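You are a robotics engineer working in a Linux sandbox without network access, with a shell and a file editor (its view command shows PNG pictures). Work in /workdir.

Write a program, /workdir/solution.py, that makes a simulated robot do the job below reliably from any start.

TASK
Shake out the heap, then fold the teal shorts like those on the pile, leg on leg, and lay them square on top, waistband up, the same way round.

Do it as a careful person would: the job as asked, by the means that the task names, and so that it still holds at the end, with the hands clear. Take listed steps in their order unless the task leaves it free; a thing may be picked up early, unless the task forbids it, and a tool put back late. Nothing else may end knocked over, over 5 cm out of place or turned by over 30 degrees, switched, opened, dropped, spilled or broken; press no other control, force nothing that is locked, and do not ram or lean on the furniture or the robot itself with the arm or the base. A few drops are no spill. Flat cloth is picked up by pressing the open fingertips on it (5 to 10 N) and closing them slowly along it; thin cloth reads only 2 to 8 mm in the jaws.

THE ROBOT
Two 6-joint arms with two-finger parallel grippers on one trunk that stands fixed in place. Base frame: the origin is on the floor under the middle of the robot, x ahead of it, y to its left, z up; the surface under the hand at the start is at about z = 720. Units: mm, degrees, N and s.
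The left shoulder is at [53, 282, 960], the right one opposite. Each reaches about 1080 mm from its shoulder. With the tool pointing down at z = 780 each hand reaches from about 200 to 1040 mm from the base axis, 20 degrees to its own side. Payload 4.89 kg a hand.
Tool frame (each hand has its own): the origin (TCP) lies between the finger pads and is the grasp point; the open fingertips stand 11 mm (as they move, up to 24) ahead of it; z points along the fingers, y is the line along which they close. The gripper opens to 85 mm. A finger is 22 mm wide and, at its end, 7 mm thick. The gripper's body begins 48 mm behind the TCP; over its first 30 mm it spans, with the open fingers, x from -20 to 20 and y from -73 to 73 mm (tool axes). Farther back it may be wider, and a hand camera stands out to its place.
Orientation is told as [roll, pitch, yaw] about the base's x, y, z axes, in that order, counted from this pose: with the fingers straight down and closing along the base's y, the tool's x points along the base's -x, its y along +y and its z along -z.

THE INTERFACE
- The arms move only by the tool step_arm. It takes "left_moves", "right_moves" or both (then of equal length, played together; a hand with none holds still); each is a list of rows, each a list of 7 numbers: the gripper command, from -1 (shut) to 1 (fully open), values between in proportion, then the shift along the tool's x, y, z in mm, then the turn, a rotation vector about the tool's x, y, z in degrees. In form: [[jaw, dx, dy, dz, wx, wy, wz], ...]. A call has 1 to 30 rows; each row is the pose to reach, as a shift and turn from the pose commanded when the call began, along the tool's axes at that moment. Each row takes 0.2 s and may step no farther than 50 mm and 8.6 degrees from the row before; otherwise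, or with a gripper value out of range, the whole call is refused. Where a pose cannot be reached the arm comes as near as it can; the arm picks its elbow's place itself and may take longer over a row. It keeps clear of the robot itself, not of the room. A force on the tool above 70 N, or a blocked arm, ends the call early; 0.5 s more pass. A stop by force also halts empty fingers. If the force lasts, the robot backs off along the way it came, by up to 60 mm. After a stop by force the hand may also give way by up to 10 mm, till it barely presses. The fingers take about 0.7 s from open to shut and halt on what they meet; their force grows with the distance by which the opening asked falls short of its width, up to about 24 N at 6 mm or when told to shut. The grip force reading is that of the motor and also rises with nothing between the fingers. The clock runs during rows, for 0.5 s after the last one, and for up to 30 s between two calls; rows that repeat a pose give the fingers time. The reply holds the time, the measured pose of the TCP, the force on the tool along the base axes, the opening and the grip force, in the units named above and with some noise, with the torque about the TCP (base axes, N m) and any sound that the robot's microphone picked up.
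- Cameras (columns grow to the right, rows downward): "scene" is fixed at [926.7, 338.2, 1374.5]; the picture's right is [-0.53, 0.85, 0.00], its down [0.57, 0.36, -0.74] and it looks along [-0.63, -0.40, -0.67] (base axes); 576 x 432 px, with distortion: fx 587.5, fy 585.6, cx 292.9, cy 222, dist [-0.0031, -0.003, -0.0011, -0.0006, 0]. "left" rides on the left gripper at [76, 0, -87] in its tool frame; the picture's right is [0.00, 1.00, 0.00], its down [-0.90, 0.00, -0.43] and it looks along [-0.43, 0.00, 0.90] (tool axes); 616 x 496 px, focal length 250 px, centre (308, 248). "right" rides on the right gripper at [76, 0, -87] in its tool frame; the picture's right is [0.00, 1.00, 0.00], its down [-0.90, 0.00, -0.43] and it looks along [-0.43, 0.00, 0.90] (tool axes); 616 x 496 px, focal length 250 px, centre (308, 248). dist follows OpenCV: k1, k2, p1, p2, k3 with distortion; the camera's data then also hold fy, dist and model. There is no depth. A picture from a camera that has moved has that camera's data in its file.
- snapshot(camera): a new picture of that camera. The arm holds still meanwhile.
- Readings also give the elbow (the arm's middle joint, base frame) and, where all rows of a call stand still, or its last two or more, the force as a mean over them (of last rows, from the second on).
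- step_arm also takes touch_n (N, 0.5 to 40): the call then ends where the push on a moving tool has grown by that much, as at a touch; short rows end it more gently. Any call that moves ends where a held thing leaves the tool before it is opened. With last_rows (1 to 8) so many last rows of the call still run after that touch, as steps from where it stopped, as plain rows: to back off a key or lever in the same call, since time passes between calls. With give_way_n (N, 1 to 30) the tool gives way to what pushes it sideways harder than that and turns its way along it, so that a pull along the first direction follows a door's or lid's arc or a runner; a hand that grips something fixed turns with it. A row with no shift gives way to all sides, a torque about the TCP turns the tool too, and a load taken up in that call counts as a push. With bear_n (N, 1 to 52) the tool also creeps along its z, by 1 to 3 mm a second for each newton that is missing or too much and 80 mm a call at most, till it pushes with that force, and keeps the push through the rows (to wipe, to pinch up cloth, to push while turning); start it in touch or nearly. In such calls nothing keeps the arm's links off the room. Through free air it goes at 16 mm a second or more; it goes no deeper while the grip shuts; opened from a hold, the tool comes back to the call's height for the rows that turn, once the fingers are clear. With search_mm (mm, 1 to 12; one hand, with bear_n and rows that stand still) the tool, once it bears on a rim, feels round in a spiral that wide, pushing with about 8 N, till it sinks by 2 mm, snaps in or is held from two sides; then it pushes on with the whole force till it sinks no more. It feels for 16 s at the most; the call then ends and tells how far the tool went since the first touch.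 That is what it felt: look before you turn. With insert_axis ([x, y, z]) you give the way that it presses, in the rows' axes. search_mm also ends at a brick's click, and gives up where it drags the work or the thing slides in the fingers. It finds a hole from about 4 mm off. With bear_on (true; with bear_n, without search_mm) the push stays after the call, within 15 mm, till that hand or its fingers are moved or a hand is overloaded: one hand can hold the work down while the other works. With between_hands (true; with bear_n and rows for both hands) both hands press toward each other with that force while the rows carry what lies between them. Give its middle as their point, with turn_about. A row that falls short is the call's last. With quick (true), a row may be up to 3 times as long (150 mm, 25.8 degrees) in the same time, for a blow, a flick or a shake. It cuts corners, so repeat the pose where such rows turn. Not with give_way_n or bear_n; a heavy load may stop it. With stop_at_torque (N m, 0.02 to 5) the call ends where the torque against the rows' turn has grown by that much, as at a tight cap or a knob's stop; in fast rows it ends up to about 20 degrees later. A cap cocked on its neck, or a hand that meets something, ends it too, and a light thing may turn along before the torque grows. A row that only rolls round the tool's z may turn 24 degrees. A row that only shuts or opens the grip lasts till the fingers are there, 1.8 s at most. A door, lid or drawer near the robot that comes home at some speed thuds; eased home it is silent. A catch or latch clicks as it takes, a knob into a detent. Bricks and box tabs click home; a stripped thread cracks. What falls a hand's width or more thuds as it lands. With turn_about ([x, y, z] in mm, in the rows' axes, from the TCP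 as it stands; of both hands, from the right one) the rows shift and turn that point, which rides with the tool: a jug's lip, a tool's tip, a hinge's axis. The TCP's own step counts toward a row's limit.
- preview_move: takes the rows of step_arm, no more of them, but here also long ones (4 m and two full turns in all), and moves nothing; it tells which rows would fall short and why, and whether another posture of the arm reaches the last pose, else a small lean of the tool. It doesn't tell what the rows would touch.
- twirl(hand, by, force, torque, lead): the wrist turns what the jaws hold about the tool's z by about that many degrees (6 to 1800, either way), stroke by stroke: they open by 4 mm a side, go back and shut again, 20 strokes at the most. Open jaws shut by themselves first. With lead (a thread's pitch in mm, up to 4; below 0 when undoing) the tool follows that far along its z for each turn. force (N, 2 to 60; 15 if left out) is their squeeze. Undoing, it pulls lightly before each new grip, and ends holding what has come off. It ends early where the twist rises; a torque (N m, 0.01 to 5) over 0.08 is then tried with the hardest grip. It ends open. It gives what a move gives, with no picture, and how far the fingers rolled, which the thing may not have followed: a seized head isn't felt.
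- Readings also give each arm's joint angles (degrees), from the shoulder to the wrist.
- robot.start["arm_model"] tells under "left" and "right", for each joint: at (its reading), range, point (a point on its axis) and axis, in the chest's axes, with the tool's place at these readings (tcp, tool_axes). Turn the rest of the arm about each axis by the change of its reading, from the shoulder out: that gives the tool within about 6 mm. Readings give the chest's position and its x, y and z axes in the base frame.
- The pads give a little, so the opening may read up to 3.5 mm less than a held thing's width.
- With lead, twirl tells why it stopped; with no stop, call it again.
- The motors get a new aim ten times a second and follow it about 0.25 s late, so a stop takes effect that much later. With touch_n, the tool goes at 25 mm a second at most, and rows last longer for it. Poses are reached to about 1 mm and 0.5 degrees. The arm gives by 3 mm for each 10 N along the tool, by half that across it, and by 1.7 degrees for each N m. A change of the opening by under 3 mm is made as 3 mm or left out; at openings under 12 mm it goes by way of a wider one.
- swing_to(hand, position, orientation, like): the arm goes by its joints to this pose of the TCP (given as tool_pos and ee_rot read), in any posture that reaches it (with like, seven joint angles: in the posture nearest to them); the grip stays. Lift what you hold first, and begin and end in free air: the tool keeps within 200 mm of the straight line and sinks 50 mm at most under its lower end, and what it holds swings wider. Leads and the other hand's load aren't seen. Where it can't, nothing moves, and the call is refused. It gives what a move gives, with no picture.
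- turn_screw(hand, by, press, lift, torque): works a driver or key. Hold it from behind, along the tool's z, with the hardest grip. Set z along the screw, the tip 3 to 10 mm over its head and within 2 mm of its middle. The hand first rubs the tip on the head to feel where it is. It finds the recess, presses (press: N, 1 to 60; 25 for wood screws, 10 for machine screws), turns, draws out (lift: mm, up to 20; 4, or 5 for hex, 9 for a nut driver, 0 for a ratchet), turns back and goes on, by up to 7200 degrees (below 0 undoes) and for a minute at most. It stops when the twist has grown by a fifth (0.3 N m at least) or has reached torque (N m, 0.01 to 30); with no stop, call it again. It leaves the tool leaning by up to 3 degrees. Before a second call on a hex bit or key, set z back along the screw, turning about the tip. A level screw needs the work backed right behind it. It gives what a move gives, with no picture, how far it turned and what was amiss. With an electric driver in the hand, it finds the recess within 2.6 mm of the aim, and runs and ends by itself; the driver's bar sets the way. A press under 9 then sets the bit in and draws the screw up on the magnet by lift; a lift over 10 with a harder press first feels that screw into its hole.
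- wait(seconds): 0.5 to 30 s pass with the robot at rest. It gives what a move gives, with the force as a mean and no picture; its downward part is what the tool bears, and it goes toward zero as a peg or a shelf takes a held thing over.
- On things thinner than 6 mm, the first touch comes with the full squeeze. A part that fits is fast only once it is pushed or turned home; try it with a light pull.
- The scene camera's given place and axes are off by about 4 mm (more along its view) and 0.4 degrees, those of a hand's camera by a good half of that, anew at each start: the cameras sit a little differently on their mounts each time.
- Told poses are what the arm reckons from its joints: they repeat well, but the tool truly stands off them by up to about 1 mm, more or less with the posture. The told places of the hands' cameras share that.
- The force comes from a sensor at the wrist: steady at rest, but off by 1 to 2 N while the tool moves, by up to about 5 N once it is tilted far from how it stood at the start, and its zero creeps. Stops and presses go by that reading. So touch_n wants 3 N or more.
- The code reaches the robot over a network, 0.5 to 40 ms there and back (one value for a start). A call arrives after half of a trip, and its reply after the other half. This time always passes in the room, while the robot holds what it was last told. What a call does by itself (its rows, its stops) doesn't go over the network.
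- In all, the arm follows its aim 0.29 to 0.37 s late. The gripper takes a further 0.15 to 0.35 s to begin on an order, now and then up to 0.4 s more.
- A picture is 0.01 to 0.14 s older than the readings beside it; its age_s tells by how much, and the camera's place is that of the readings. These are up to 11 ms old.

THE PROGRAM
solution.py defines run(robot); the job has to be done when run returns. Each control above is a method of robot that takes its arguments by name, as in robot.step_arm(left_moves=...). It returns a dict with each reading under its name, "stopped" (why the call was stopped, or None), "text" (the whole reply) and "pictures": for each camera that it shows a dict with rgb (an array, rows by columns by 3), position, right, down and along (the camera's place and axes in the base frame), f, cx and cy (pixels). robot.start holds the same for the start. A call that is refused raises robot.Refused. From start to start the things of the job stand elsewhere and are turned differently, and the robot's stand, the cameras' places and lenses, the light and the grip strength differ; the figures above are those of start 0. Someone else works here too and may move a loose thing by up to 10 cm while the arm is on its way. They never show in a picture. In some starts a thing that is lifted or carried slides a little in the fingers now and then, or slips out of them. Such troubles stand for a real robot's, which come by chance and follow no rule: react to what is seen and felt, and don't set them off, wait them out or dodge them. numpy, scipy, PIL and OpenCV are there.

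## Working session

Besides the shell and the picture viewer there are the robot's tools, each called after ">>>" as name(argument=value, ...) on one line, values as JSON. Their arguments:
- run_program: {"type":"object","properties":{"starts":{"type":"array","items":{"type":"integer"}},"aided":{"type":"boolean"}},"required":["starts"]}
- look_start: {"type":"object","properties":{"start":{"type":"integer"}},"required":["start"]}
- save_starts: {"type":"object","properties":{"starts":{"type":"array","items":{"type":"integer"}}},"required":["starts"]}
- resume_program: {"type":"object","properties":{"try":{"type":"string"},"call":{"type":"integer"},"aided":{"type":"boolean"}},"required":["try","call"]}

Start 0 reads:
t: 0.0
left_tool_pos: [494.2, 264.8, 1083.7]
left_ee_rot: [0.0, 0.0, 0.0]
left_ft_force: [0.0, 0.0, 0.0]
left_ft_torque: [0.0, 0.0, 0.0]
left_width: 85.1
left_finger_force: 0.0
left_joint angles: [2.8, -6.3, 0.0, 104.6, 98.3, 90.0, 2.8]
left_elbow: [13.2, 415.0, 1382.1]
right_tool_pos: [590.2, -126.8, 1020.5]
right_ee_rot: [0.0, 0.0, -0.1]
right_ft_force: [0.0, 0.0, 0.0]
right_ft_torque: [0.0, 0.0, 0.0]
right_width: 85.1
right_finger_force: 0.0
right_joint angles: [16.2, 15.5, 0.0, 90.3, 105.8, 90.0, 16.2]
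right_elbow: [167.0, -381.9, 1370.2]
chest position: [0.1, -0.0, 959.9]
chest axes: [[1.0, 0.0, 0.0], [0.0, 1.0, 0.0], [0.0, 0.0, 1.0]]
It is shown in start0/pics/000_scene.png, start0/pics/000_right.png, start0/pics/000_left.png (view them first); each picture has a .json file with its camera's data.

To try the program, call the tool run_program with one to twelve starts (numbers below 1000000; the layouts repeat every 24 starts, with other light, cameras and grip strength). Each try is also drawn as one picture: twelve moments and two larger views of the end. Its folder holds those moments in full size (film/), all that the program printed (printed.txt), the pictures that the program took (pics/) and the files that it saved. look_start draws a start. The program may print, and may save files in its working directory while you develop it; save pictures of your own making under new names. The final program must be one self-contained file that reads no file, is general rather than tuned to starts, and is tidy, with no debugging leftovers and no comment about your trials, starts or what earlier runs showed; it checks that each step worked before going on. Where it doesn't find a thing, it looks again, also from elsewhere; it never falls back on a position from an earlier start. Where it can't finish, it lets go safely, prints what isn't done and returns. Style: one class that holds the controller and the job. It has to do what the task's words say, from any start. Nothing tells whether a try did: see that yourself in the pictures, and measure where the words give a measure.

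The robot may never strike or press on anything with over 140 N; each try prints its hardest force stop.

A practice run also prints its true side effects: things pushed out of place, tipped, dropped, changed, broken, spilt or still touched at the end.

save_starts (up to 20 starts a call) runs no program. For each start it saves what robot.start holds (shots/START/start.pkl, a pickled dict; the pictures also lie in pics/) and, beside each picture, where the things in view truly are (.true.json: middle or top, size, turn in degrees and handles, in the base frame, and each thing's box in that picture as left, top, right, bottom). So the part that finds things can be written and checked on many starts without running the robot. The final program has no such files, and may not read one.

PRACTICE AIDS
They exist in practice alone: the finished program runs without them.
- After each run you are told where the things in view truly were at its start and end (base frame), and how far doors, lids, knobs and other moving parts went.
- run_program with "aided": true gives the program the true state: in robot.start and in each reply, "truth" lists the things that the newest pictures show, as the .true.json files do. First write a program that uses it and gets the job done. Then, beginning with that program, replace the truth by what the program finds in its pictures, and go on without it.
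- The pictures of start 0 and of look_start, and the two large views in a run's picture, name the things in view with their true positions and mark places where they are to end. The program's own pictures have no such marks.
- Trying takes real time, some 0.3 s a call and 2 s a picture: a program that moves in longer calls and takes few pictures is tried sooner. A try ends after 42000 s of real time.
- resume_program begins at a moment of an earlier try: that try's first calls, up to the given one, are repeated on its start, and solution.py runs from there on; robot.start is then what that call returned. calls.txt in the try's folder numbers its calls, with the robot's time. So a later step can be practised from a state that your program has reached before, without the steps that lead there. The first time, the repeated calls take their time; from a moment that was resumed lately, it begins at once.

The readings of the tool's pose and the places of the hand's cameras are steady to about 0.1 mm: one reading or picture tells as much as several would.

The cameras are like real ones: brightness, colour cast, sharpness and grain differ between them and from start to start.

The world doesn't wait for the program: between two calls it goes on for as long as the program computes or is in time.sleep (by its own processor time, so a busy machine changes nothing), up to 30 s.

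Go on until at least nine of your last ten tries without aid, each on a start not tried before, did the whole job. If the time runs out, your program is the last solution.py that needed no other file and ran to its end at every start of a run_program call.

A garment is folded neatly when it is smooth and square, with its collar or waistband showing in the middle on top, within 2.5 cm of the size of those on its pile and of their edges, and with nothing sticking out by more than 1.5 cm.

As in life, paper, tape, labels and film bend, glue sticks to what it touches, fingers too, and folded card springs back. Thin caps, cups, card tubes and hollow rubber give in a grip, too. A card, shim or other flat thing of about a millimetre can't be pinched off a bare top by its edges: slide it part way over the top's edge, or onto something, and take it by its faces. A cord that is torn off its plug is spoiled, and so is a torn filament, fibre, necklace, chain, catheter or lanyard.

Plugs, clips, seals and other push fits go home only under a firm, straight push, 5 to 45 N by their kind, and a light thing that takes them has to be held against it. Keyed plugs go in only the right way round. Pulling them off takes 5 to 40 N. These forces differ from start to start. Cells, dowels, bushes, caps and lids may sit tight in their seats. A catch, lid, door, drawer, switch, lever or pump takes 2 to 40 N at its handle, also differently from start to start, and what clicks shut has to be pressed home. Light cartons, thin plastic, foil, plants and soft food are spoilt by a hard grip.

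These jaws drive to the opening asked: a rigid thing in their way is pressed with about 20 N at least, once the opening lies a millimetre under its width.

```bash
cd /workdir; ls -laR . | head -50; cat start0/pics/*.json; nproc; free -g; python3 -c "import numpy, scipy, cv2, PIL; print(numpy.__version__, scipy.__version__, cv2.__version__)"
```

```text
.:
total 16
drwxr-xr-x  4 agent agent 4096 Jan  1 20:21 .
drwxr-xr-x 22 root  root  4096 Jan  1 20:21 ..
drwxr-xr-x  2 agent agent 4096 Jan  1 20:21 pics
drwxr-xr-x  3 agent agent 4096 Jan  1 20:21 start0

./pics:
total 8
drwxr-xr-x 2 agent agent 4096 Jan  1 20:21 .
drwxr-xr-x 4 agent agent 4096 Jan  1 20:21 ..

./start0:
total 12
drwxr-xr-x 3 agent agent 4096 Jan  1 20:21 .
drwxr-xr-x 4 agent agent 4096 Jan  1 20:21 ..
drwxr-xr-x 2 agent agent 4096 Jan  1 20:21 pics

./start0/pics:
total 1128
drwxr-xr-x 2 agent agent   4096 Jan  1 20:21 .
drwxr-xr-x 3 agent agent   4096 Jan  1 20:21 ..
-rw-r--r-- 1 agent agent    195 Jan  1  1970 000_left.json
-rw-r--r-- 1 agent agent 349759 Jan  1  1970 000_left.png
-rw-r--r-- 1 agent agent    194 Jan  1  1970 000_right.json
-rw-r--r-- 1 agent agent 392800 Jan  1  1970 000_right.png
-rw-r--r-- 1 agent agent    276 Jan  1  1970 000_scene.json
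-rw-r--r-- 1 agent agent 385766 Jan  1  1970 000_scene.png
{"position": [417.4, 263.5, 1171.4], "right": [0.0009, 1.0, -0.0001], "down": [0.9027, -0.0008, 0.4302], "along": [0.4302, -0.0006, -0.9027], "f": 249.8, "cx": 308.0, "cy": 248.0, "age_s": 0.025}{"position": [514.2, -127.0, 1106.1], "right": [0.0014, 1.0, -0.0004], "down": [0.9027, -0.001, 0.4302], "along": [0.4302, -0.001, -0.9027], "f": 249.8, "cx": 308.0, "cy": 248.0, "age_s": 0.033}{"position": [926.7, 338.2, 1374.5], "right": [-0.5321, 0.8467, 0.0], "down": [0.5669, 0.3562, -0.7428], "along": [-0.6289, -0.3952, -0.6696], "f": 587.5, "cx": 292.9, "cy": 222.0, "fy": 585.6, "dist": [-0.0031, -0.003, -0.0011, -0.0006, 0], "model": "radial", "age_s": 0.074}2
               total        used        free      shared  buff/cache   available
Mem:               3           0           3           0           0           3
Swap:              0           0           0
2.3.5 1.16.1 4.12.0
```

View /workdir/start0/pics/000_scene.png

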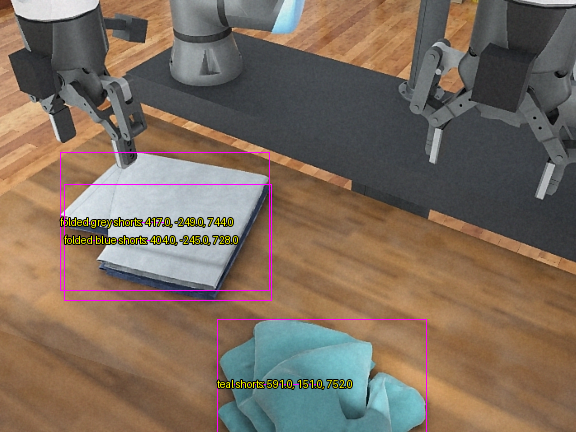

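View /workdir/start0/pics/000_right.png

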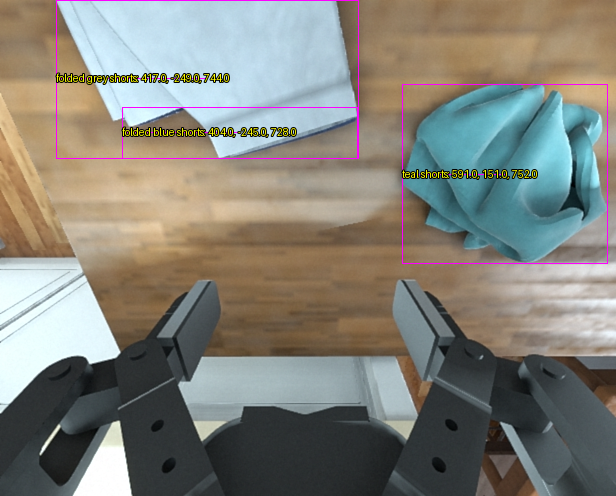

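View /workdir/start0/pics/000_left.png

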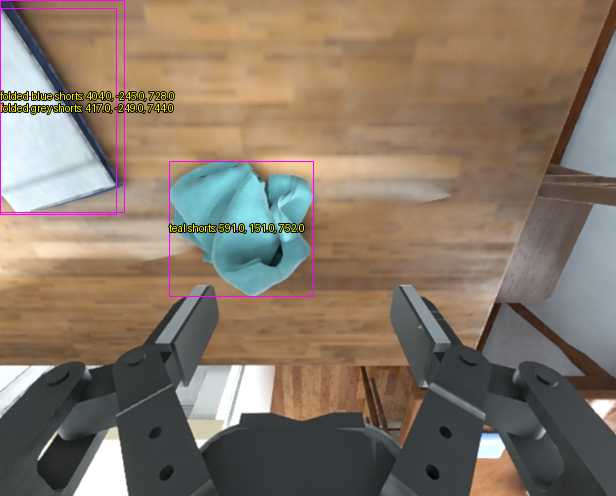

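>>> save_starts(starts=[0,1,2,3,4,5,6,7,8,9,10,11])

```text
shots/0: start.pkl, pics/000_scene.true.json, pics/000_right.true.json, pics/000_left.true.json
shots/1: start.pkl, pics/000_scene.true.json, pics/000_right.true.json, pics/000_left.true.json
shots/2: start.pkl, pics/000_scene.true.json, pics/000_right.true.json, pics/000_left.true.json
shots/3: start.pkl, pics/000_scene.true.json, pics/000_right.true.json, pics/000_left.true.json
shots/4: start.pkl, pics/000_scene.true.json, pics/000_right.true.json, pics/000_left.true.json
shots/5: start.pkl, pics/000_scene.true.json, pics/000_right.true.json, pics/000_left.true.json
shots/6: start.pkl, pics/000_scene.true.json, pics/000_right.true.json, pics/000_left.true.json
shots/7: start.pkl, pics/000_scene.true.json, pics/000_right.true.json, pics/000_left.true.json
shots/8: start.pkl, pics/000_scene.true.json, pics/000_right.true.json, pics/000_left.true.json
shots/9: start.pkl, pics/000_scene.true.json, pics/000_right.true.json, pics/000_left.true.json
shots/10: start.pkl, pics/000_scene.true.json, pics/000_right.true.json, pics/000_left.true.json
shots/11: start.pkl, pics/000_scene.true.json, pics/000_right.true.json, pics/000_left.true.json
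```

>>> look_start(start=1)

```text
t: 0.0
left_tool_pos: [649.6, 250.6, 1062.9]
left_ee_rot: [0.0, 0.0, 0.0]
left_ft_force: [0.0, 0.0, 0.0]
left_ft_torque: [0.0, 0.0, 0.0]
left_width: 85.1
left_finger_force: 0.0
left_joint angles: [3.4, 15.3, 0.0, 84.3, 99.6, 90.0, 3.4]
left_elbow: [171.0, 406.0, 1369.9]
right_tool_pos: [535.1, -168.2, 1038.1]
right_ee_rot: [0.0, 0.0, 0.0]
right_ft_force: [0.0, 0.0, 0.0]
right_ft_torque: [0.0, 0.0, 0.0]
right_width: 85.1
right_finger_force: 0.1
right_joint angles: [13.5, 5.7, 0.0, 99.5, 105.2, 90.0, 13.5]
right_elbow: [99.1, -402.8, 1383.1]
chest position: [-0.1, 0.0, 960.0]
chest axes: [[1.0, 0.0, 0.0], [0.0, 1.0, 0.0], [0.0, 0.0, 1.0]]
pictures: runs/002_start1/pics/000_scene.png, runs/002_start1/pics/000_right.png, runs/002_start1/pics/000_left.png
```

```bash
cd /workdir; cat shots/0/pics/000_scene.true.json; echo; cat shots/1/pics/000_scene.true.json; echo; ls shots/0 shots/0/pics; python3 -c "
import pickle
d=pickle.load(open('shots/0/start.pkl','rb'))
for k,v in d.items():
    if k=='pictures':
        for c,p in v.items(): print(c,{a:(b if a!='rgb' else b.shape) for a,b in p.items()})
    else: print(k,repr(v)[:2500])
"
```

```text
{"time_s": 0.0, "things": [{"name": "teal shorts", "centre": [591.0, 151.0, 752.0], "corners": [[498.0, 47.0, 721.0], [655.0, 61.0, 734.0], [662.0, 228.0, 780.0], [504.0, 269.0, 721.0]], "top_z": 837.0, "own_corners": [[582.0, 199.0, 721.0], [483.0, 148.0, 721.0], [512.0, 36.0, 725.0], [648.0, 69.0, 723.0]], "lies_open": 0.18, "neck": [529.0, 97.0, 721.0], "box": [217, 319, 426, 445]}, {"name": "folded grey shorts", "centre": [417.0, -249.0, 744.0], "size": [317.0, 278.0, 16.0], "yaw": -74.0, "tilt": 0, "foot_top_z": [736.0, 752.0], "box": [60, 152, 269, 290]}, {"name": "folded blue shorts", "centre":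 [404.0, -245.0, 728.0], "size": [317.0, 278.0, 16.0], "yaw": -75.0, "tilt": 0, "foot_top_z": [717.0, 738.0], "box": [64, 184, 271, 300]}]}
{"time_s": 0.0, "things": [{"name": "teal shorts", "centre": [766.0, -14.0, 752.0], "corners": [[636.0, -60.0, 734.0], [716.0, -139.0, 729.0], [861.0, 30.0, 780.0], [731.0, 128.0, 721.0]], "top_z": 837.0, "own_corners": [[776.0, 34.0, 721.0], [665.0, 25.0, 721.0], [648.0, -89.0, 725.0], [786.0, -112.0, 723.0]], "lies_open": 0.18, "neck": [687.0, -39.0, 721.0], "box": [94, 302, 276, 438]}, {"name": "folded grey shorts", "centre": [599.0, -413.0, 744.0], "size": [317.0, 278.0, 16.0], "yaw": -98.0, "tilt": 0, "foot_top_z": [736.0, 752.0], "box": [68, 174, 243, 279]}, {"name": "folded blue shorts", "centre": [588.0, -410.0, 728.0], "size": [317.0, 278.0, 16.0], "yaw": -99.0, "tilt": 0, "foot_top_z": [717.0, 738.0], "box": [69, 203, 242, 288]}]}
shots/0:
pics
start.pkl

shots/0/pics:
000_left.json
000_left.png
000_left.true.json
000_right.json
000_right.png
000_right.true.json
000_scene.json
000_scene.png
000_scene.true.json
stopped None
text 't: 0.0\nleft_tool_pos: [494.2, 264.8, 1083.7]\nleft_ee_rot: [0.0, 0.0, 0.0]\nleft_ft_force: [0.0, 0.0, 0.0]\nleft_ft_torque: [0.0, 0.0, 0.0]\nleft_width: 85.1\nleft_finger_force: 0.0\nleft_joint angles: [2.8, -6.3, 0.0, 104.6, 98.3, 90.0, 2.8]\nleft_elbow: [13.2, 415.0, 1382.1]\nright_tool_pos: [590.2, -126.8, 1020.5]\nright_ee_rot: [0.0, 0.0, -0.1]\nright_ft_force: [0.0, 0.0, 0.0]\nright_ft_torque: [0.0, 0.0, 0.0]\nright_width: 85.1\nright_finger_force: 0.0\nright_joint angles: [16.2, 15.5, 0.0, 90.3, 105.8, 90.0, 16.2]\nright_elbow: [167.0, -381.9, 1370.2]\nchest position: [0.1, -0.0, 959.9]\nchest axes: [[1.0, 0.0, 0.0], [0.0, 1.0, 0.0], [0.0, 0.0, 1.0]]'
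t 0.0
left_tool_pos [494.2, 264.8, 1083.7]
left_ee_rot [0.0, 0.0, 0.0]
left_ft_force [0.0, 0.0, 0.0]
left_ft_torque [0.0, 0.0, 0.0]
left_width 85.1
left_finger_force 0.0
left_joint angles [2.8, -6.3, 0.0, 104.6, 98.3, 90.0, 2.8]
left_elbow [13.2, 415.0, 1382.1]
right_tool_pos [590.2, -126.8, 1020.5]
right_ee_rot [0.0, 0.0, -0.1]
right_ft_force [0.0, 0.0, 0.0]
right_ft_torque [0.0, 0.0, 0.0]
right_width 85.1
right_finger_force 0.0
right_joint angles [16.2, 15.5, 0.0, 90.3, 105.8, 90.0, 16.2]
right_elbow [167.0, -381.9, 1370.2]
chest position [0.1, -0.0, 959.9]
chest axes [[1.0, 0.0, 0.0], [0.0, 1.0, 0.0], [0.0, 0.0, 1.0]]
scene {'position': array([ 926.7,  338.2, 1374.5]), 'right': array([-0.5321,  0.8467,  0.    ]), 'down': array([ 0.5669,  0.3562, -0.7428]), 'along': array([-0.6289, -0.3952, -0.6696]), 'f': 587.5, 'cx': 292.9, 'cy': 222.0, 'fy': 585.6, 'dist': array([-0.0031, -0.003 , -0.0011, -0.0006,  0.    ]), 'model': 'radial', 'age_s': 0.074, 'rgb': (432, 576, 3)}
right {'position': array([ 514.2, -127. , 1106.1]), 'right': array([ 1.4e-03,  1.0e+00, -4.0e-04]), 'down': array([ 0.9027, -0.001 ,  0.4302]), 'along': array([ 0.4302, -0.001 , -0.9027]), 'f': 249.8, 'cx': 308.0, 'cy': 248.0, 'age_s': 0.033, 'rgb': (496, 616, 3)}
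left {'position': array([ 417.4,  263.5, 1171.4]), 'right': array([ 9.e-04,  1.e+00, -1.e-04]), 'down': array([ 9.027e-01, -8.000e-04,  4.302e-01]), 'along': array([ 4.302e-01, -6.000e-04, -9.027e-01]), 'f': 249.8, 'cx': 308.0, 'cy': 248.0, 'age_s': 0.025, 'rgb': (496, 616, 3)}
arm_model {'left': {'at': [2.78, -6.3, 0.0, 104.63, 98.32, 90.01, 2.76], 'range': [[-170.0, 170.0], [-95.0, 112.0], [0.0, 0.0], [2.0, 164.0], [-66.0, 273.0], [-170.0, 170.0], [-175.0, 175.0]], 'point': [[60.0, 420.0, 0.0], [53.3, 282.2, 0.0], [53.3, 282.2, 0.0], [13.1, 415.3, 422.4], [400.5, 396.4, 365.6], [394.3, 269.6, 365.6], [494.2, 264.7, 265.6]], 'axis': [[0.0, 0.0, -1.0], [0.0486, 0.9988, 0.0], [0.0, 0.0, 0.0], [0.0486, 0.9988, 0.0], [-0.0486, -0.9988, 0.0], [0.9988, -0.0486, -0.0001], [0.0001, -0.0003, 1.0]], 'slides': [False, False, False, False, False, False, False], 'tcp': [494.2, 264.8, 123.6], 'tool_axes': [[-1.0, 0.0005, 0.0001], [0.0005, 1.0, 0.0003], [-0.0001, 0.0003, -1.0]]}, 'right': {'at': [16.17, 15.52, 0.0, 90.3, 105.81, 89.99, 16.22], 'range': [[-170.0, 170.0], [-95.0, 112.0], [0.0, 0.0], [2.0, 164.0], [-66.0, 273.0], [-170.0, 170.0], [-175.0, 175.0]], 'point': [[60.0, -420.0, 0.0], [21.6, -287.5, 0.0], [21.6, -287.5, 0.0], [167.3, -381.6, 409.5], [529.5, -276.6, 302.7], [494.1, -154.6, 302.7], [590.1, -126.7, 202.6]], 'axis': [[0.0, 0.0, 1.0], [-0.2785, 0.9604, 0.0], [0.0, 0.0, 0.0], [-0.2785, 0.9604, 0.0], [0.2785, -0.9604, 0.0], [-0.9604, -0.2785, 0.0002], [-0.0002, 0.0001, -1.0]], 'slides': [False, False, False, False, False, False, False], 'tcp': [590.1, -126.7, 60.6], 'tool_axes': [[-1.0, 0.0009, 0.0002], [0.0009, 1.0, 0.0001], [-0.0002, 0.0001, -1.0]]}}
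```

>>> save_starts(starts=[12,13,14,15,16,17,18,19,20,21,22,23])

```text
shots/12: start.pkl, pics/000_scene.true.json, pics/000_right.true.json, pics/000_left.true.json
shots/13: start.pkl, pics/000_scene.true.json, pics/000_right.true.json, pics/000_left.true.json
shots/14: start.pkl, pics/000_scene.true.json, pics/000_right.true.json, pics/000_left.true.json
shots/15: start.pkl, pics/000_scene.true.json, pics/000_right.true.json, pics/000_left.true.json
shots/16: start.pkl, pics/000_scene.true.json, pics/000_right.true.json, pics/000_left.true.json
shots/17: start.pkl, pics/000_scene.true.json, pics/000_right.true.json, pics/000_left.true.json
shots/18: start.pkl, pics/000_scene.true.json, pics/000_right.true.json, pics/000_left.true.json
shots/19: start.pkl, pics/000_scene.true.json, pics/000_right.true.json, pics/000_left.true.json
shots/20: start.pkl, pics/000_scene.true.json, pics/000_right.true.json, pics/000_left.true.json
shots/21: start.pkl, pics/000_scene.true.json, pics/000_right.true.json, pics/000_left.true.json
shots/22: start.pkl, pics/000_scene.true.json, pics/000_right.true.json, pics/000_left.true.json
shots/23: start.pkl, pics/000_scene.true.json, pics/000_right.true.json, pics/000_left.true.json
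```

```bash
cd /workdir; cat > ov.py <<'E'
import pickle, json, numpy as np, cv2
ims=[]
for s in range(24):
    d=pickle.load(open(f'shots/{s}/start.pkl','rb'))
    th={}
    for c in ['scene','left','right']:
        for t in json.load(open(f'shots/{s}/pics/000_{c}.true.json'))['things']: th[t['name']]=t
    print(s, 'cam',d['pictures']['scene']['position'], 'chest',d['chest position'])
    for n,t in th.items(): print('    ',n,{k:v for k,v in t.items() if k in('centre','size','yaw','top_z','lies_open','foot_top_z')})
    row=[cv2.resize(d['pictures'][c]['rgb'],(320,248),interpolation=cv2.INTER_AREA) for c in ['scene','right','left']]
    r=np.hstack(row).copy(); cv2.putText(r,str(s),(5,25),0,0.9,(255,255,0),2); ims.append(r)
for k in range(2):
    a=ims[k*12:k*12+12]
    cv2.imwrite(f'pics/ov{k}.png',np.hstack([np.vstack(a[:6]),np.vstack(a[6:])])[:,:,::-1])
E
python3 ov.py
```

```text
0 cam [ 926.7  338.2 1374.5] chest [0.1, -0.0, 959.9]
     teal shorts {'centre': [591.0, 151.0, 752.0], 'top_z': 837.0, 'lies_open': 0.18}
     folded grey shorts {'centre': [417.0, -249.0, 744.0], 'size': [317.0, 278.0, 16.0], 'yaw': -74.0, 'foot_top_z': [736.0, 752.0]}
     folded blue shorts {'centre': [404.0, -245.0, 728.0], 'size': [317.0, 278.0, 16.0], 'yaw': -75.0, 'foot_top_z': [717.0, 738.0]}
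1 cam [1031.5  509.3 1280.4] chest [-0.1, 0.0, 960.0]
     teal shorts {'centre': [766.0, -14.0, 752.0], 'top_z': 837.0, 'lies_open': 0.18}
     folded grey shorts {'centre': [599.0, -413.0, 744.0], 'size': [317.0, 278.0, 16.0], 'yaw': -98.0, 'foot_top_z': [736.0, 752.0]}
     folded blue shorts {'centre': [588.0, -410.0, 728.0], 'size': [317.0, 278.0, 16.0], 'yaw': -99.0, 'foot_top_z': [717.0, 738.0]}
2 cam [ 297.7  553.7 1551.6] chest [-0.0, -0.0, 960.0]
     teal shorts {'centre': [632.0, 52.0, 752.0], 'top_z': 837.0, 'lies_open': 0.18}
     folded grey shorts {'centre': [473.0, -381.0, 744.0], 'size': [317.0, 278.0, 16.0], 'yaw': -81.0, 'foot_top_z': [736.0, 752.0]}
     folded blue shorts {'centre': [464.0, -381.0, 728.0], 'size': [317.0, 278.0, 16.0], 'yaw': -82.0, 'foot_top_z': [717.0, 738.0]}
3 cam [1132.3  124.7 1315.1] chest [0.2, 0.0, 960.0]
     teal shorts {'centre': [543.0, 215.0, 752.0], 'top_z': 837.0, 'lies_open': 0.18}
     folded grey shorts {'centre': [409.0, -184.0, 744.0], 'size': [317.0, 278.0, 16.0], 'yaw': -85.0, 'foot_top_z': [736.0, 752.0]}
     folded blue shorts {'centre': [400.0, -186.0, 728.0], 'size': [317.0, 278.0, 16.0], 'yaw': -86.0, 'foot_top_z': [717.0, 738.0]}
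4 cam [ 930.  -227.9 1541.8] chest [0.1, 0.1, 960.0]
     teal shorts {'centre': [577.0, 4.0, 752.0], 'top_z': 837.0, 'lies_open': 0.18}
     folded grey shorts {'centre': [309.0, -432.0, 744.0], 'size': [317.0, 278.0, 16.0], 'yaw': -89.0, 'foot_top_z': [736.0, 752.0]}
     folded blue shorts {'centre': [298.0, -438.0, 728.0], 'size': [317.0, 278.0, 16.0], 'yaw': -90.0, 'foot_top_z': [717.0, 738.0]}
5 cam [ 901.1 -265.1 1479. ] chest [0.1, -0.0, 960.1]
     teal shorts {'centre': [551.0, -5.0, 752.0], 'top_z': 837.0, 'lies_open': 0.18}
     folded grey shorts {'centre': [339.0, -402.0, 744.0], 'size': [317.0, 278.0, 16.0], 'yaw': -93.0, 'foot_top_z': [736.0, 752.0]}
     folded blue shorts {'centre': [327.0, -405.0, 728.0], 'size': [317.0, 278.0, 16.0], 'yaw': -95.0, 'foot_top_z': [717.0, 738.0]}
6 cam [1055.8 -418.2 1304.6] chest [-0.1, 0.1, 960.0]
     teal shorts {'centre': [668.0, 41.0, 752.0], 'top_z': 837.0, 'lies_open': 0.18}
     folded grey shorts {'centre': [501.0, -356.0, 744.0], 'size': [317.0, 278.0, 16.0], 'yaw': -79.0, 'foot_top_z': [736.0, 752.0]}
     folded blue shorts {'centre': [493.0, -355.0, 728.0], 'size': [317.0, 278.0, 16.0], 'yaw': -80.0, 'foot_top_z': [717.0, 738.0]}
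7 cam [ 925.6  -60.8 1506.9] chest [0.0, 0.1, 960.0]
     teal shorts {'centre': [567.0, -66.0, 752.0], 'top_z': 837.0, 'lies_open': 0.18}
     folded grey shorts {'centre': [373.0, -434.0, 744.0], 'size': [317.0, 278.0, 16.0], 'yaw': -88.0, 'foot_top_z': [736.0, 752.0]}
     folded blue shorts {'centre': [363.0, -438.0, 728.0], 'size': [317.0, 278.0, 16.0], 'yaw': -89.0, 'foot_top_z': [717.0, 738.0]}
8 cam [ 967.  -309.9 1443.6] chest [-0.0, -0.0, 960.0]
     teal shorts {'centre': [562.0, 11.0, 752.0], 'top_z': 837.0, 'lies_open': 0.18}
     folded grey shorts {'centre': [366.0, -404.0, 744.0], 'size': [317.0, 278.0, 16.0], 'yaw': -91.0, 'foot_top_z': [736.0, 752.0]}
     folded blue shorts {'centre': [355.0, -410.0, 728.0], 'size': [317.0, 278.0, 16.0], 'yaw': -92.0, 'foot_top_z': [717.0, 738.0]}
9 cam [ 965.1  159.  1343.8] chest [0.1, -0.1, 960.1]
     teal shorts {'centre': [534.0, -93.0, 752.0], 'top_z': 837.0, 'lies_open': 0.18}
     folded grey shorts {'centre': [417.0, -421.0, 744.0], 'size': [317.0, 278.0, 16.0], 'yaw': -101.0, 'foot_top_z': [736.0, 752.0]}
     folded blue shorts {'centre': [409.0, -416.0, 728.0], 'size': [317.0, 278.0, 16.0], 'yaw': -102.0, 'foot_top_z': [717.0, 738.0]}
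10 cam [ 985.9  324.9 1439.5] chest [-0.2, 0.0, 960.0]
     teal shorts {'centre': [561.0, 138.0, 752.0], 'top_z': 837.0, 'lies_open': 0.18}
     folded grey shorts {'centre': [366.0, -259.0, 744.0], 'size': [317.0, 278.0, 16.0], 'yaw': -76.0, 'foot_top_z': [736.0, 752.0]}
     folded blue shorts {'centre': [356.0, -256.0, 728.0], 'size': [317.0, 278.0, 16.0], 'yaw': -77.0, 'foot_top_z': [717.0, 738.0]}
11 cam [ 975.9 -390.  1316.5] chest [0.0, -0.1, 960.1]
     teal shorts {'centre': [621.0, -25.0, 752.0], 'top_z': 837.0, 'lies_open': 0.18}
     folded grey shorts {'centre': [393.0, -359.0, 744.0], 'size': [317.0, 278.0, 16.0], 'yaw': -90.0, 'foot_top_z': [736.0, 752.0]}
     folded blue shorts {'centre': [382.0, -365.0, 728.0], 'size': [317.0, 278.0, 16.0], 'yaw': -91.0, 'foot_top_z': [717.0, 738.0]}
12 cam [1283.7 -229.8 1685.2] chest [-0.0, -0.0, 960.1]
     teal shorts {'centre': [595.0, -290.0, 752.0], 'top_z': 837.0, 'lies_open': 0.18}
     folded grey shorts {'centre': [463.0, -694.0, 744.0], 'size': [317.0, 278.0, 16.0], 'yaw': -75.0, 'foot_top_z': [736.0, 752.0]}
     folded blue shorts {'centre': [452.0, -691.0, 728.0], 'size': [317.0, 278.0, 16.0], 'yaw': -76.0, 'foot_top_z': [717.0, 738.0]}
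13 cam [1096.7   63.2 1340.6] chest [-0.0, 0.0, 960.2]
     teal shorts {'centre': [617.0, -28.0, 752.0], 'top_z': 837.0, 'lies_open': 0.18}
     folded grey shorts {'centre': [468.0, -489.0, 744.0], 'size': [317.0, 278.0, 16.0], 'yaw': -100.0, 'foot_top_z': [736.0, 752.0]}
     folded blue shorts {'centre': [459.0, -484.0, 728.0], 'size': [317.0, 278.0, 16.0], 'yaw': -101.0, 'foot_top_z': [717.0, 738.0]}
14 cam [1073.6  376.7 1333.9] chest [-0.0, 0.1, 960.0]
     teal shorts {'centre': [665.0, 143.0, 752.0], 'top_z': 837.0, 'lies_open': 0.18}
     folded grey shorts {'centre': [447.0, -318.0, 744.0], 'size': [317.0, 278.0, 16.0], 'yaw': -86.0, 'foot_top_z': [736.0, 752.0]}
     folded blue shorts {'centre': [437.0, -321.0, 728.0], 'size': [317.0, 278.0, 16.0], 'yaw': -87.0, 'foot_top_z': [717.0, 738.0]}
15 cam [ 940.5  221.7 1509.5] chest [0.1, -0.1, 959.9]
     teal shorts {'centre': [680.0, -34.0, 752.0], 'top_z': 837.0, 'lies_open': 0.18}
     folded grey shorts {'centre': [447.0, -411.0, 744.0], 'size': [317.0, 278.0, 16.0], 'yaw': -99.0, 'foot_top_z': [736.0, 752.0]}
     folded blue shorts {'centre': [438.0, -406.0, 728.0], 'size': [317.0, 278.0, 16.0], 'yaw': -100.0, 'foot_top_z': [717.0, 738.0]}
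16 cam [ 905.4 -390.  1449.8] chest [-0.1, -0.0, 960.0]
     teal shorts {'centre': [685.0, 86.0, 752.0], 'top_z': 837.0, 'lies_open': 0.19}
     folded grey shorts {'centre': [439.0, -367.0, 744.0], 'size': [317.0, 278.0, 16.0], 'yaw': -85.0, 'foot_top_z': [736.0, 752.0]}
     folded blue shorts {'centre': [429.0, -369.0, 728.0], 'size': [317.0, 278.0, 16.0], 'yaw': -86.0, 'foot_top_z': [717.0, 738.0]}
17 cam [ 285.9  636.7 1306.6] chest [0.1, 0.2, 960.0]
     teal shorts {'centre': [707.0, 92.0, 752.0], 'top_z': 837.0, 'lies_open': 0.18}
     folded grey shorts {'centre': [484.0, -373.0, 744.0], 'size': [317.0, 278.0, 16.0], 'yaw': -89.0, 'foot_top_z': [736.0, 752.0]}
     folded blue shorts {'centre': [473.0, -378.0, 728.0], 'size': [317.0, 278.0, 16.0], 'yaw': -90.0, 'foot_top_z': [717.0, 738.0]}
18 cam [ 831.8  772.5 1477.2] chest [0.1, 0.1, 960.1]
     teal shorts {'centre': [680.0, 356.0, 752.0], 'top_z': 837.0, 'lies_open': 0.18}
     folded grey shorts {'centre': [554.0, -70.0, 744.0], 'size': [317.0, 278.0, 16.0], 'yaw': -92.0, 'foot_top_z': [736.0, 752.0]}
     folded blue shorts {'centre': [543.0, -74.0, 728.0], 'size': [317.0, 278.0, 16.0], 'yaw': -93.0, 'foot_top_z': [717.0, 738.0]}
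19 cam [ 961.1   15.7 1596.3] chest [-0.1, -0.0, 959.9]
     teal shorts {'centre': [577.0, 116.0, 752.0], 'top_z': 837.0, 'lies_open': 0.18}
20 cam [1004.8   18.1 1376.9] chest [-0.1, 0.1, 960.0]
     teal shorts {'centre': [545.0, 104.0, 752.0], 'top_z': 837.0, 'lies_open': 0.18}
     folded grey shorts {'centre': [338.0, -301.0, 744.0], 'size': [317.0, 278.0, 16.0], 'yaw': -96.0, 'foot_top_z': [736.0, 752.0]}
     folded blue shorts {'centre': [326.0, -300.0, 728.0], 'size': [317.0, 278.0, 16.0], 'yaw': -97.0, 'foot_top_z': [717.0, 738.0]}
21 cam [ 245.4  582.6 1363.4] chest [-0.2, -0.1, 960.2]
     teal shorts {'centre': [644.0, 70.0, 752.0], 'top_z': 837.0, 'lies_open': 0.18}
     folded grey shorts {'centre': [470.0, -293.0, 744.0], 'size': [317.0, 278.0, 16.0], 'yaw': -75.0, 'foot_top_z': [736.0, 752.0]}
     folded blue shorts {'centre': [459.0, -289.0, 728.0], 'size': [317.0, 278.0, 16.0], 'yaw': -76.0, 'foot_top_z': [717.0, 738.0]}
22 cam [1111.9   82.2 1525.4] chest [-0.1, -0.0, 960.1]
     teal shorts {'centre': [784.0, 21.0, 752.0], 'top_z': 837.0, 'lies_open': 0.18}
     folded grey shorts {'centre': [660.0, -373.0, 744.0], 'size': [317.0, 278.0, 16.0], 'yaw': -87.0, 'foot_top_z': [736.0, 752.0]}
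     folded blue shorts {'centre': [650.0, -377.0, 728.0], 'size': [317.0, 278.0, 16.0], 'yaw': -88.0, 'foot_top_z': [717.0, 738.0]}
23 cam [ 937.7  147.7 1378.4] chest [-0.1, 0.0, 959.9]
     teal shorts {'centre': [508.0, 74.0, 752.0], 'top_z': 837.0, 'lies_open': 0.18}
     folded grey shorts {'centre': [366.0, -304.0, 744.0], 'size': [317.0, 278.0, 16.0], 'yaw': -93.0, 'foot_top_z': [736.0, 752.0]}
     folded blue shorts {'centre': [355.0, -307.0, 728.0], 'size': [317.0, 278.0, 16.0], 'yaw': -94.0, 'foot_top_z': [717.0, 738.0]}
```

View /workdir/pics/ov0.png

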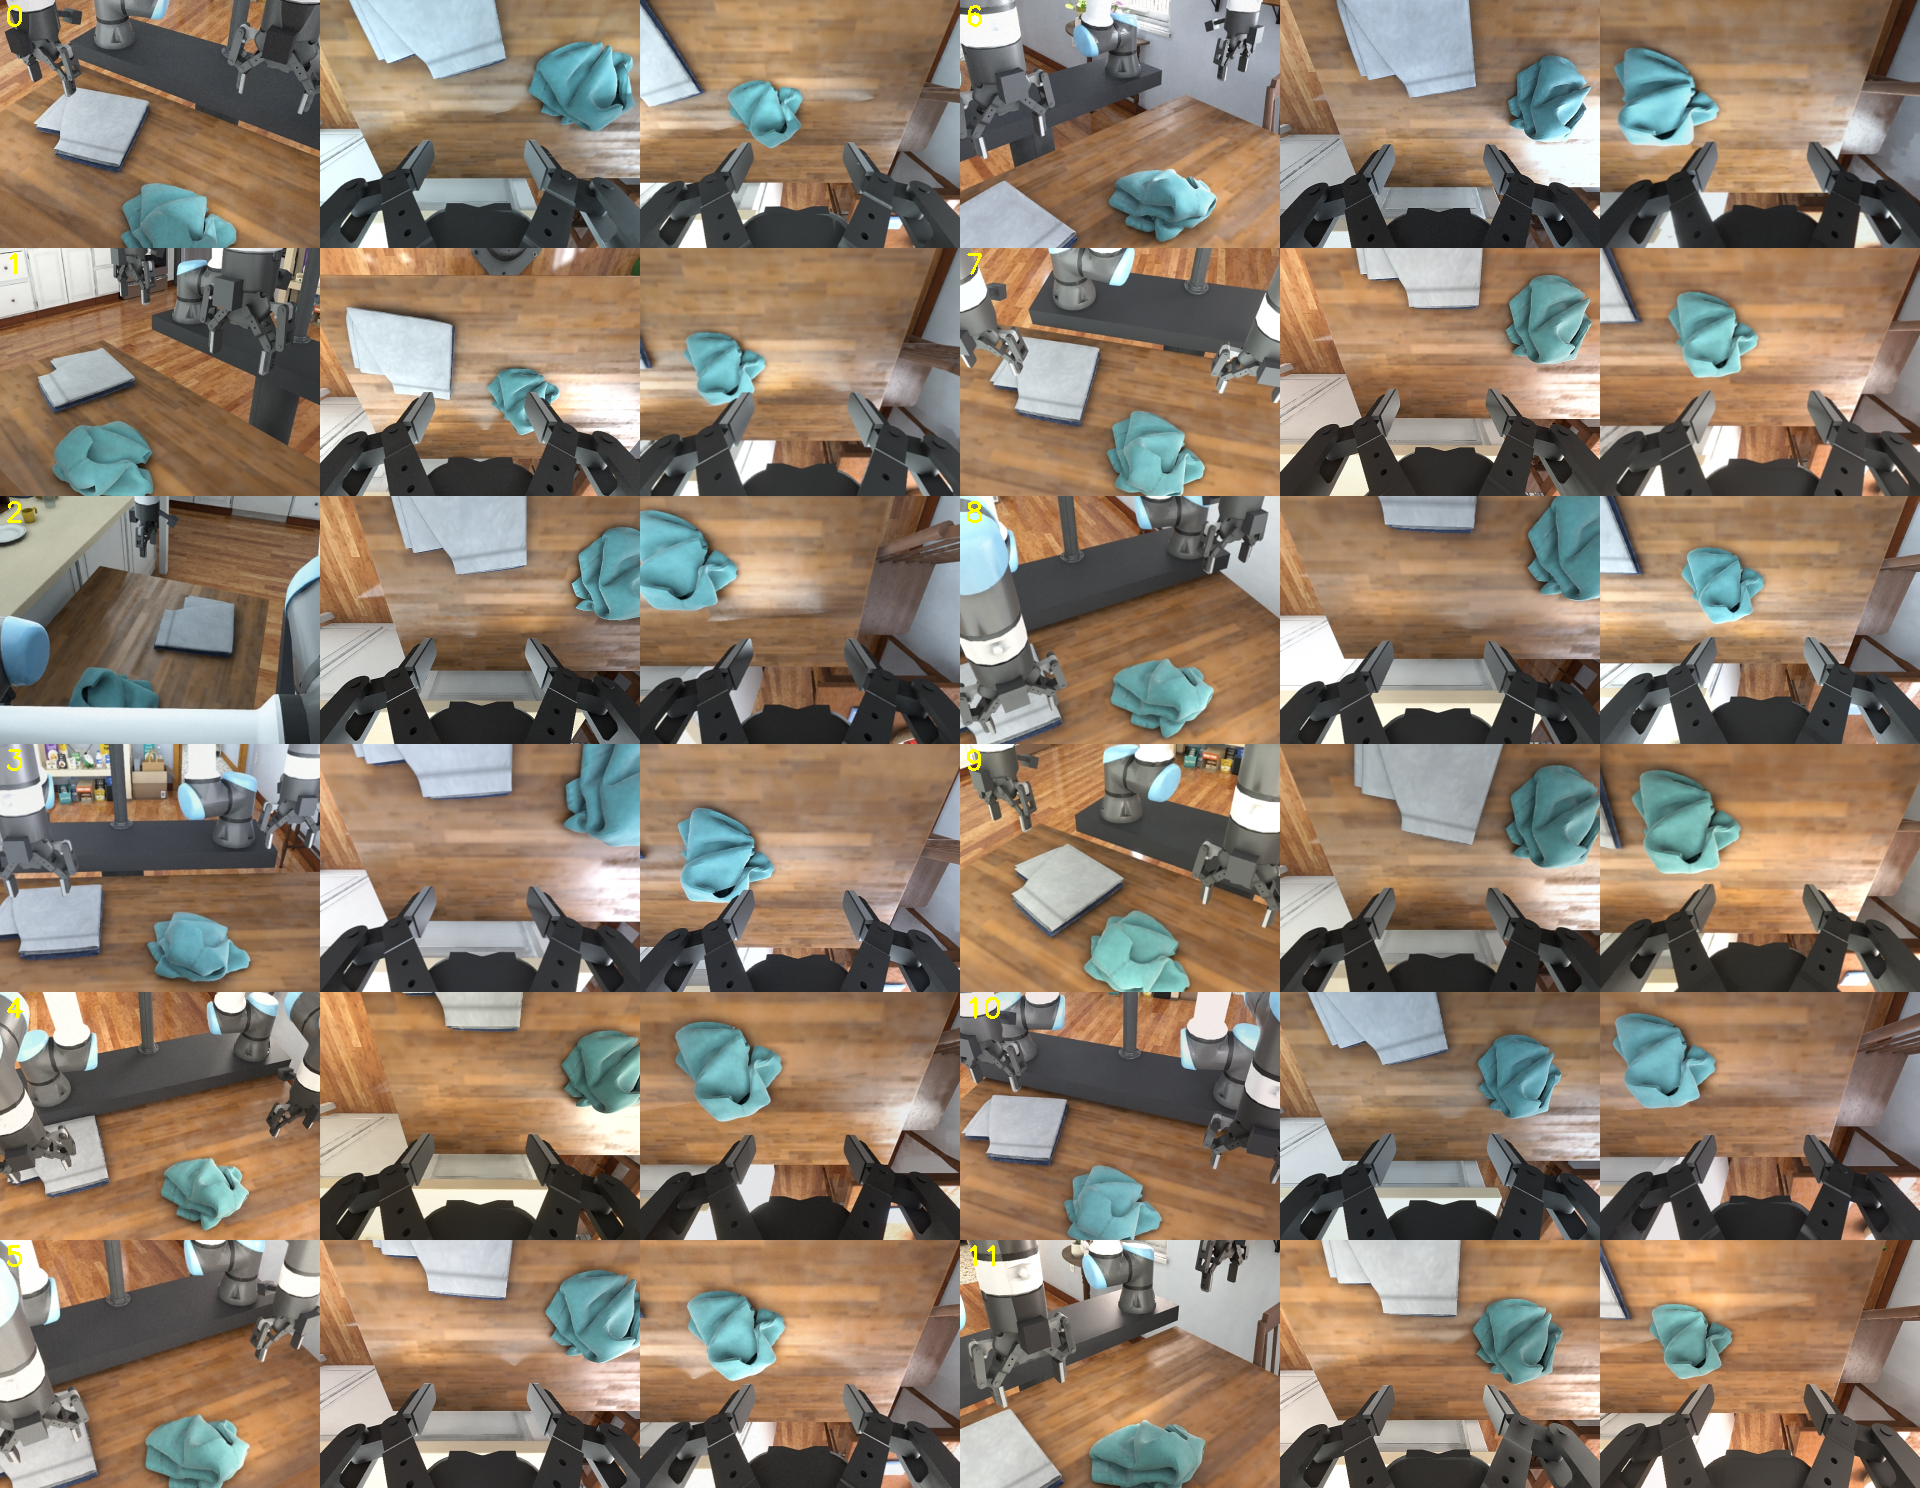

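View /workdir/pics/ov1.png

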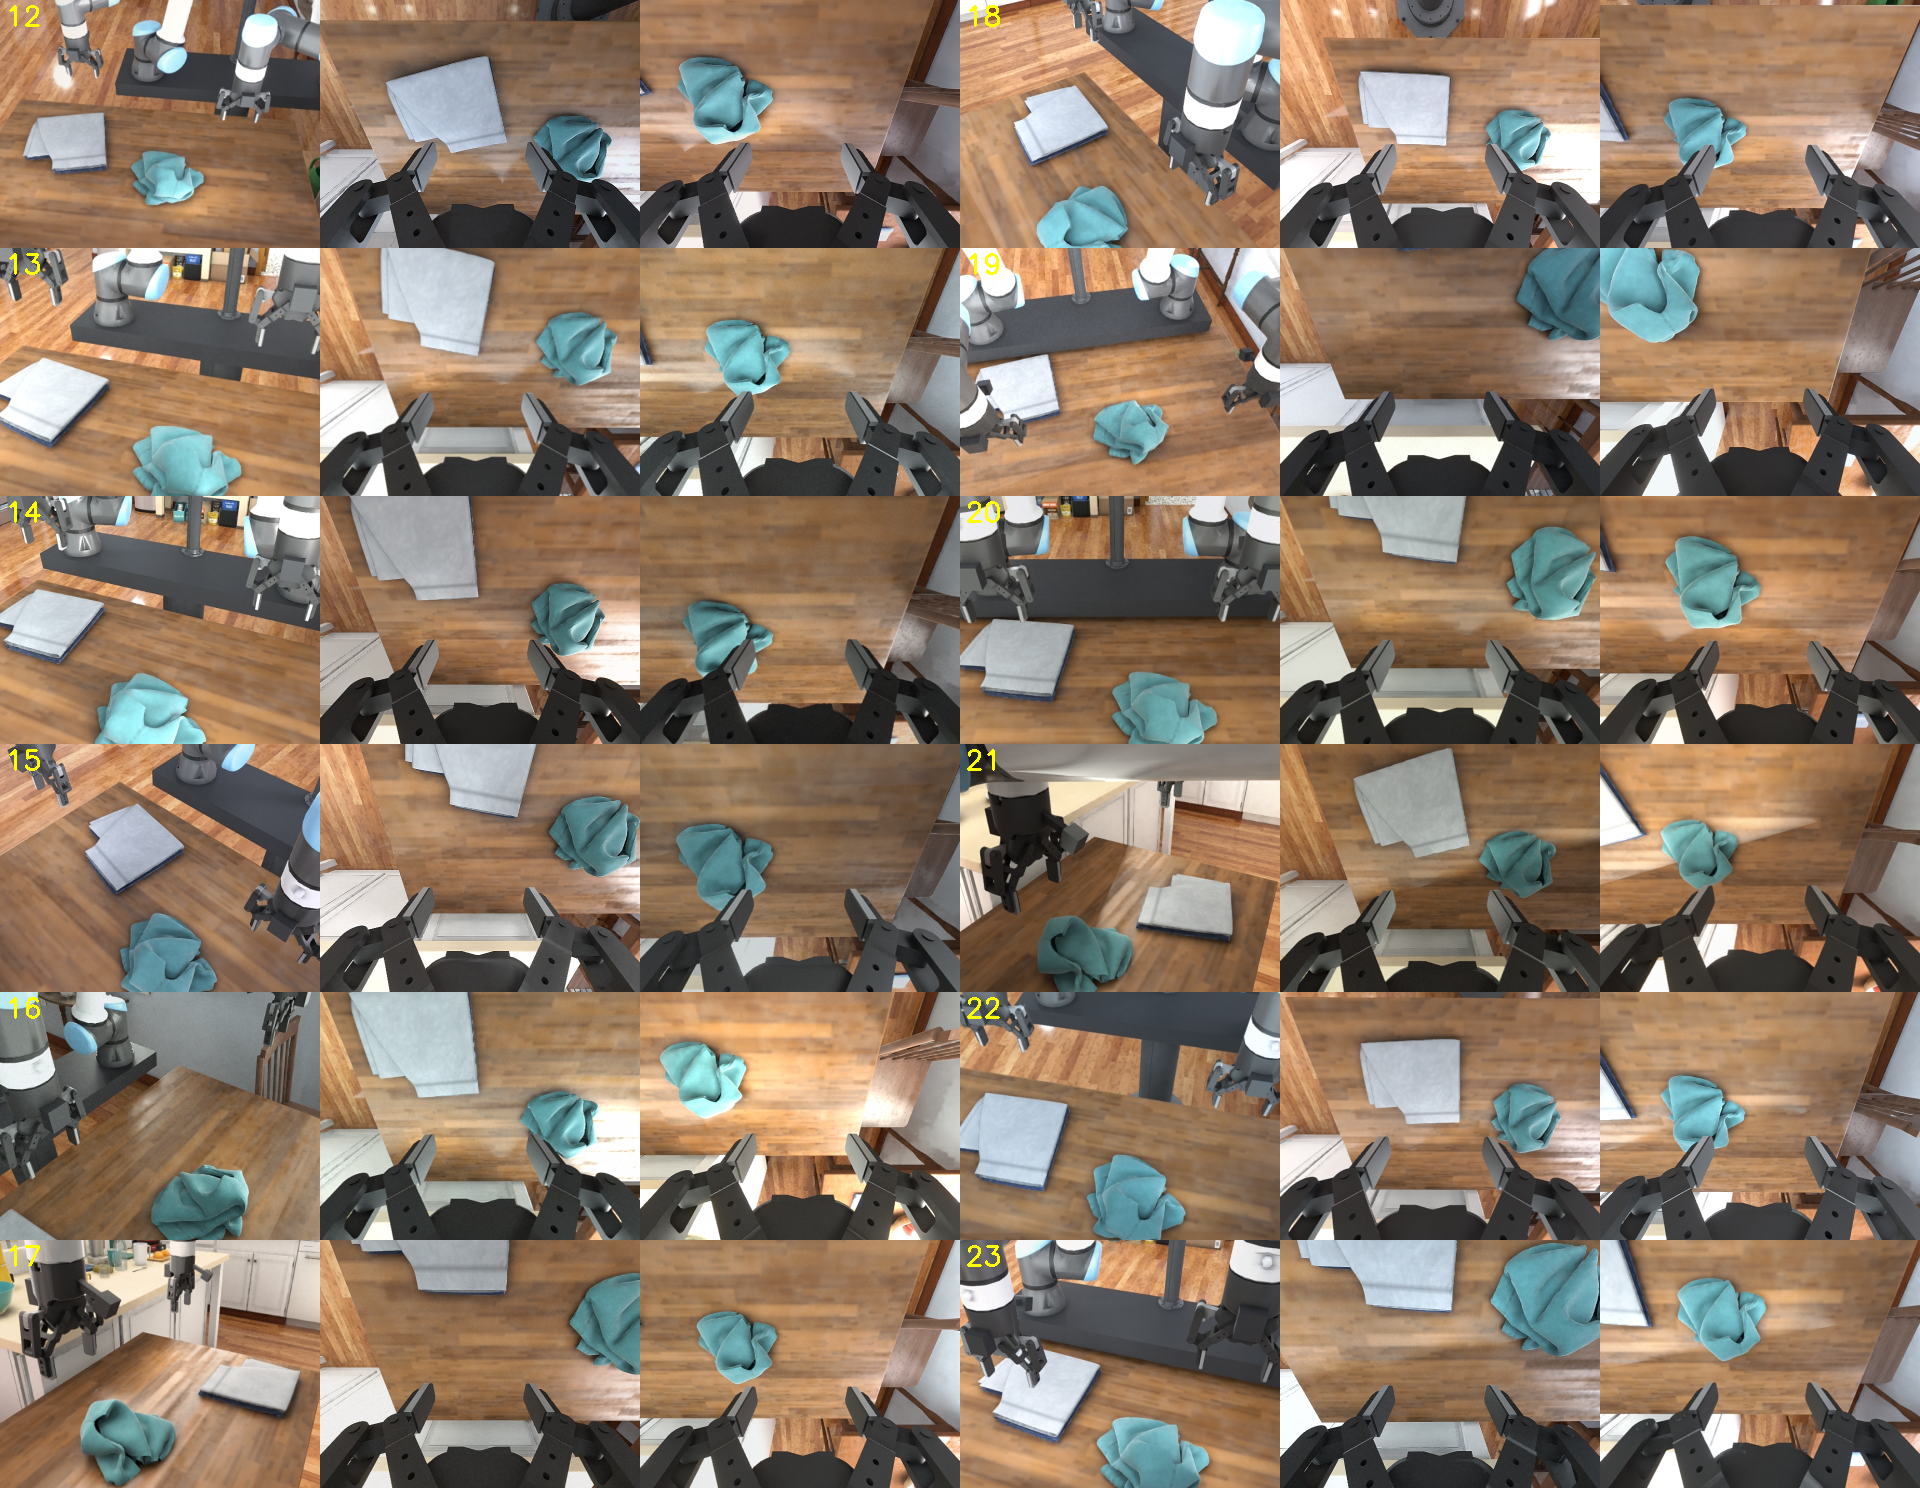

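```bash
cd /workdir; mkdir -p dev; cat > dev/base.py <<'E'
import numpy as np, cv2, pickle
from scipy.spatial.transform import Rotation as Rot

DOWN = np.diag([-1.0, 1.0, -1.0])
def rot(roll=0., pitch=0., yaw=0.):
    return Rot.from_euler('xyz', [roll, pitch, yaw], degrees=True).as_matrix() @ DOWN
def rpy(R):
    return Rot.from_matrix(R @ DOWN).as_euler('xyz', degrees=True)

class Base:
    def __init__(s, robot):
        s.r = robot; s.last = robot.start
        s.pos = {}; s.R = {}; s.jaw = {}
        for h in ('left', 'right'):
            s.sync(h); s.jaw[h] = 1.0 if s.last[h + '_width'] > 20 else -1.0
        s.n = 0
    def sync(s, h):
        s.pos[h] = np.array(s.last[h + '_tool_pos'], float); s.R[h] = rot(*s.last[h + '_ee_rot'])
    def play(s, tracks, **kw):
        """tracks: hand -> list of (pos, R, jaw)"""
        n = max(len(t) for t in tracks.values())
        tracks = {h: t + [t[-1]] * (n - len(t)) for h, t in tracks.items()}
        for i in range(0, n, 30):
            a = {}
            for h, t in tracks.items():
                a[h + '_moves'] = [[float(j), *map(float, s.R[h].T @ (p - s.pos[h])), *map(float, Rot.from_matrix(s.R[h].T @ R).as_rotvec(degrees=True))] for p, R, j in t[i:i + 30]]
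            s.last = s.r.step_arm(**a, **kw)
            for h, t in tracks.items():
                s.pos[h], s.R[h], s.jaw[h] = t[i:i + 30][-1]
                err = np.linalg.norm(s.pos[h] - s.last[h + '_tool_pos'])
                if s.last['stopped'] or 'bear_n' in kw or err > 15:
                    if err>15 and not kw: print('short', h, s.pos[h], s.last[h + '_tool_pos'])
                    s.sync(h)
            if s.last['stopped']:
                print('stopped:', s.last['stopped']); break
        return s.last
    def move(s, step=45., turn=8., hold=0, **kw):
        goals = {h: kw.pop(h) for h in ('left', 'right') if h in kw}
        n = 1; G = {}
        for h, g in goals.items():
            p = np.array(g[0], float); R = g[1] if len(g) > 1 and g[1] is not None else s.R[h]
            j = g[2] if len(g) > 2 else s.jaw[h]
            w = Rot.from_matrix(s.R[h].T @ R).as_rotvec(degrees=True)
            G[h] = (p, w, j)
            n = max(n, int(np.ceil(np.linalg.norm(p - s.pos[h]) / step)), int(np.ceil(np.linalg.norm(w) / turn)))
        tr = {h: [(s.pos[h] + (p - s.pos[h]) * k / n, s.R[h] @ Rot.from_rotvec(w * k / n, degrees=True).as_matrix(), j) for k in list(range(1, n + 1)) + [n] * hold] for h, (p, w, j) in G.items()}
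        return s.play(tr, **kw)
    def snap(s, c, name=None):
        r = s.r.snapshot(camera=c); p = r['pictures'][c]
        s.n += 1
        pickle.dump(dict(p, truth=r.get('truth')), open(f'snap_{name or s.n}_{c}.pkl', 'wb'))
        return p
    def teal(s):
        for t in s.last.get('truth') or []:
            if t['name'].startswith('teal'): return t
E
cat > dev/e1.py <<'E'
def run(robot):
    b = Base(robot)
    T = {t['name']: t for t in robot.start['truth']}
    print(robot.start['truth'])
    h = np.array(T['teal shorts']['centre']); p = np.array(T['folded grey shorts']['centre'])
    R = rot(0, 25.5, 0)
    def at(c, z, R): return np.array([c[0], c[1], z]) - R @ np.array([76, 0, -87.])
    r = b.move(left=(at(h, 1050, R), R), right=(at(p, 1050, R), R))
    print(r['text']); print(r['pictures'].keys())
    b.snap('left'); b.snap('right')
    r = b.move(left=(at(h+[0,200,0], 1450, R), R), right=(at(p, 1450, R), R))
    print(r['text'])
    b.snap('left'); b.snap('right')
E
cat dev/base.py dev/e1.py > solution.py
```

```text
(no output)
```

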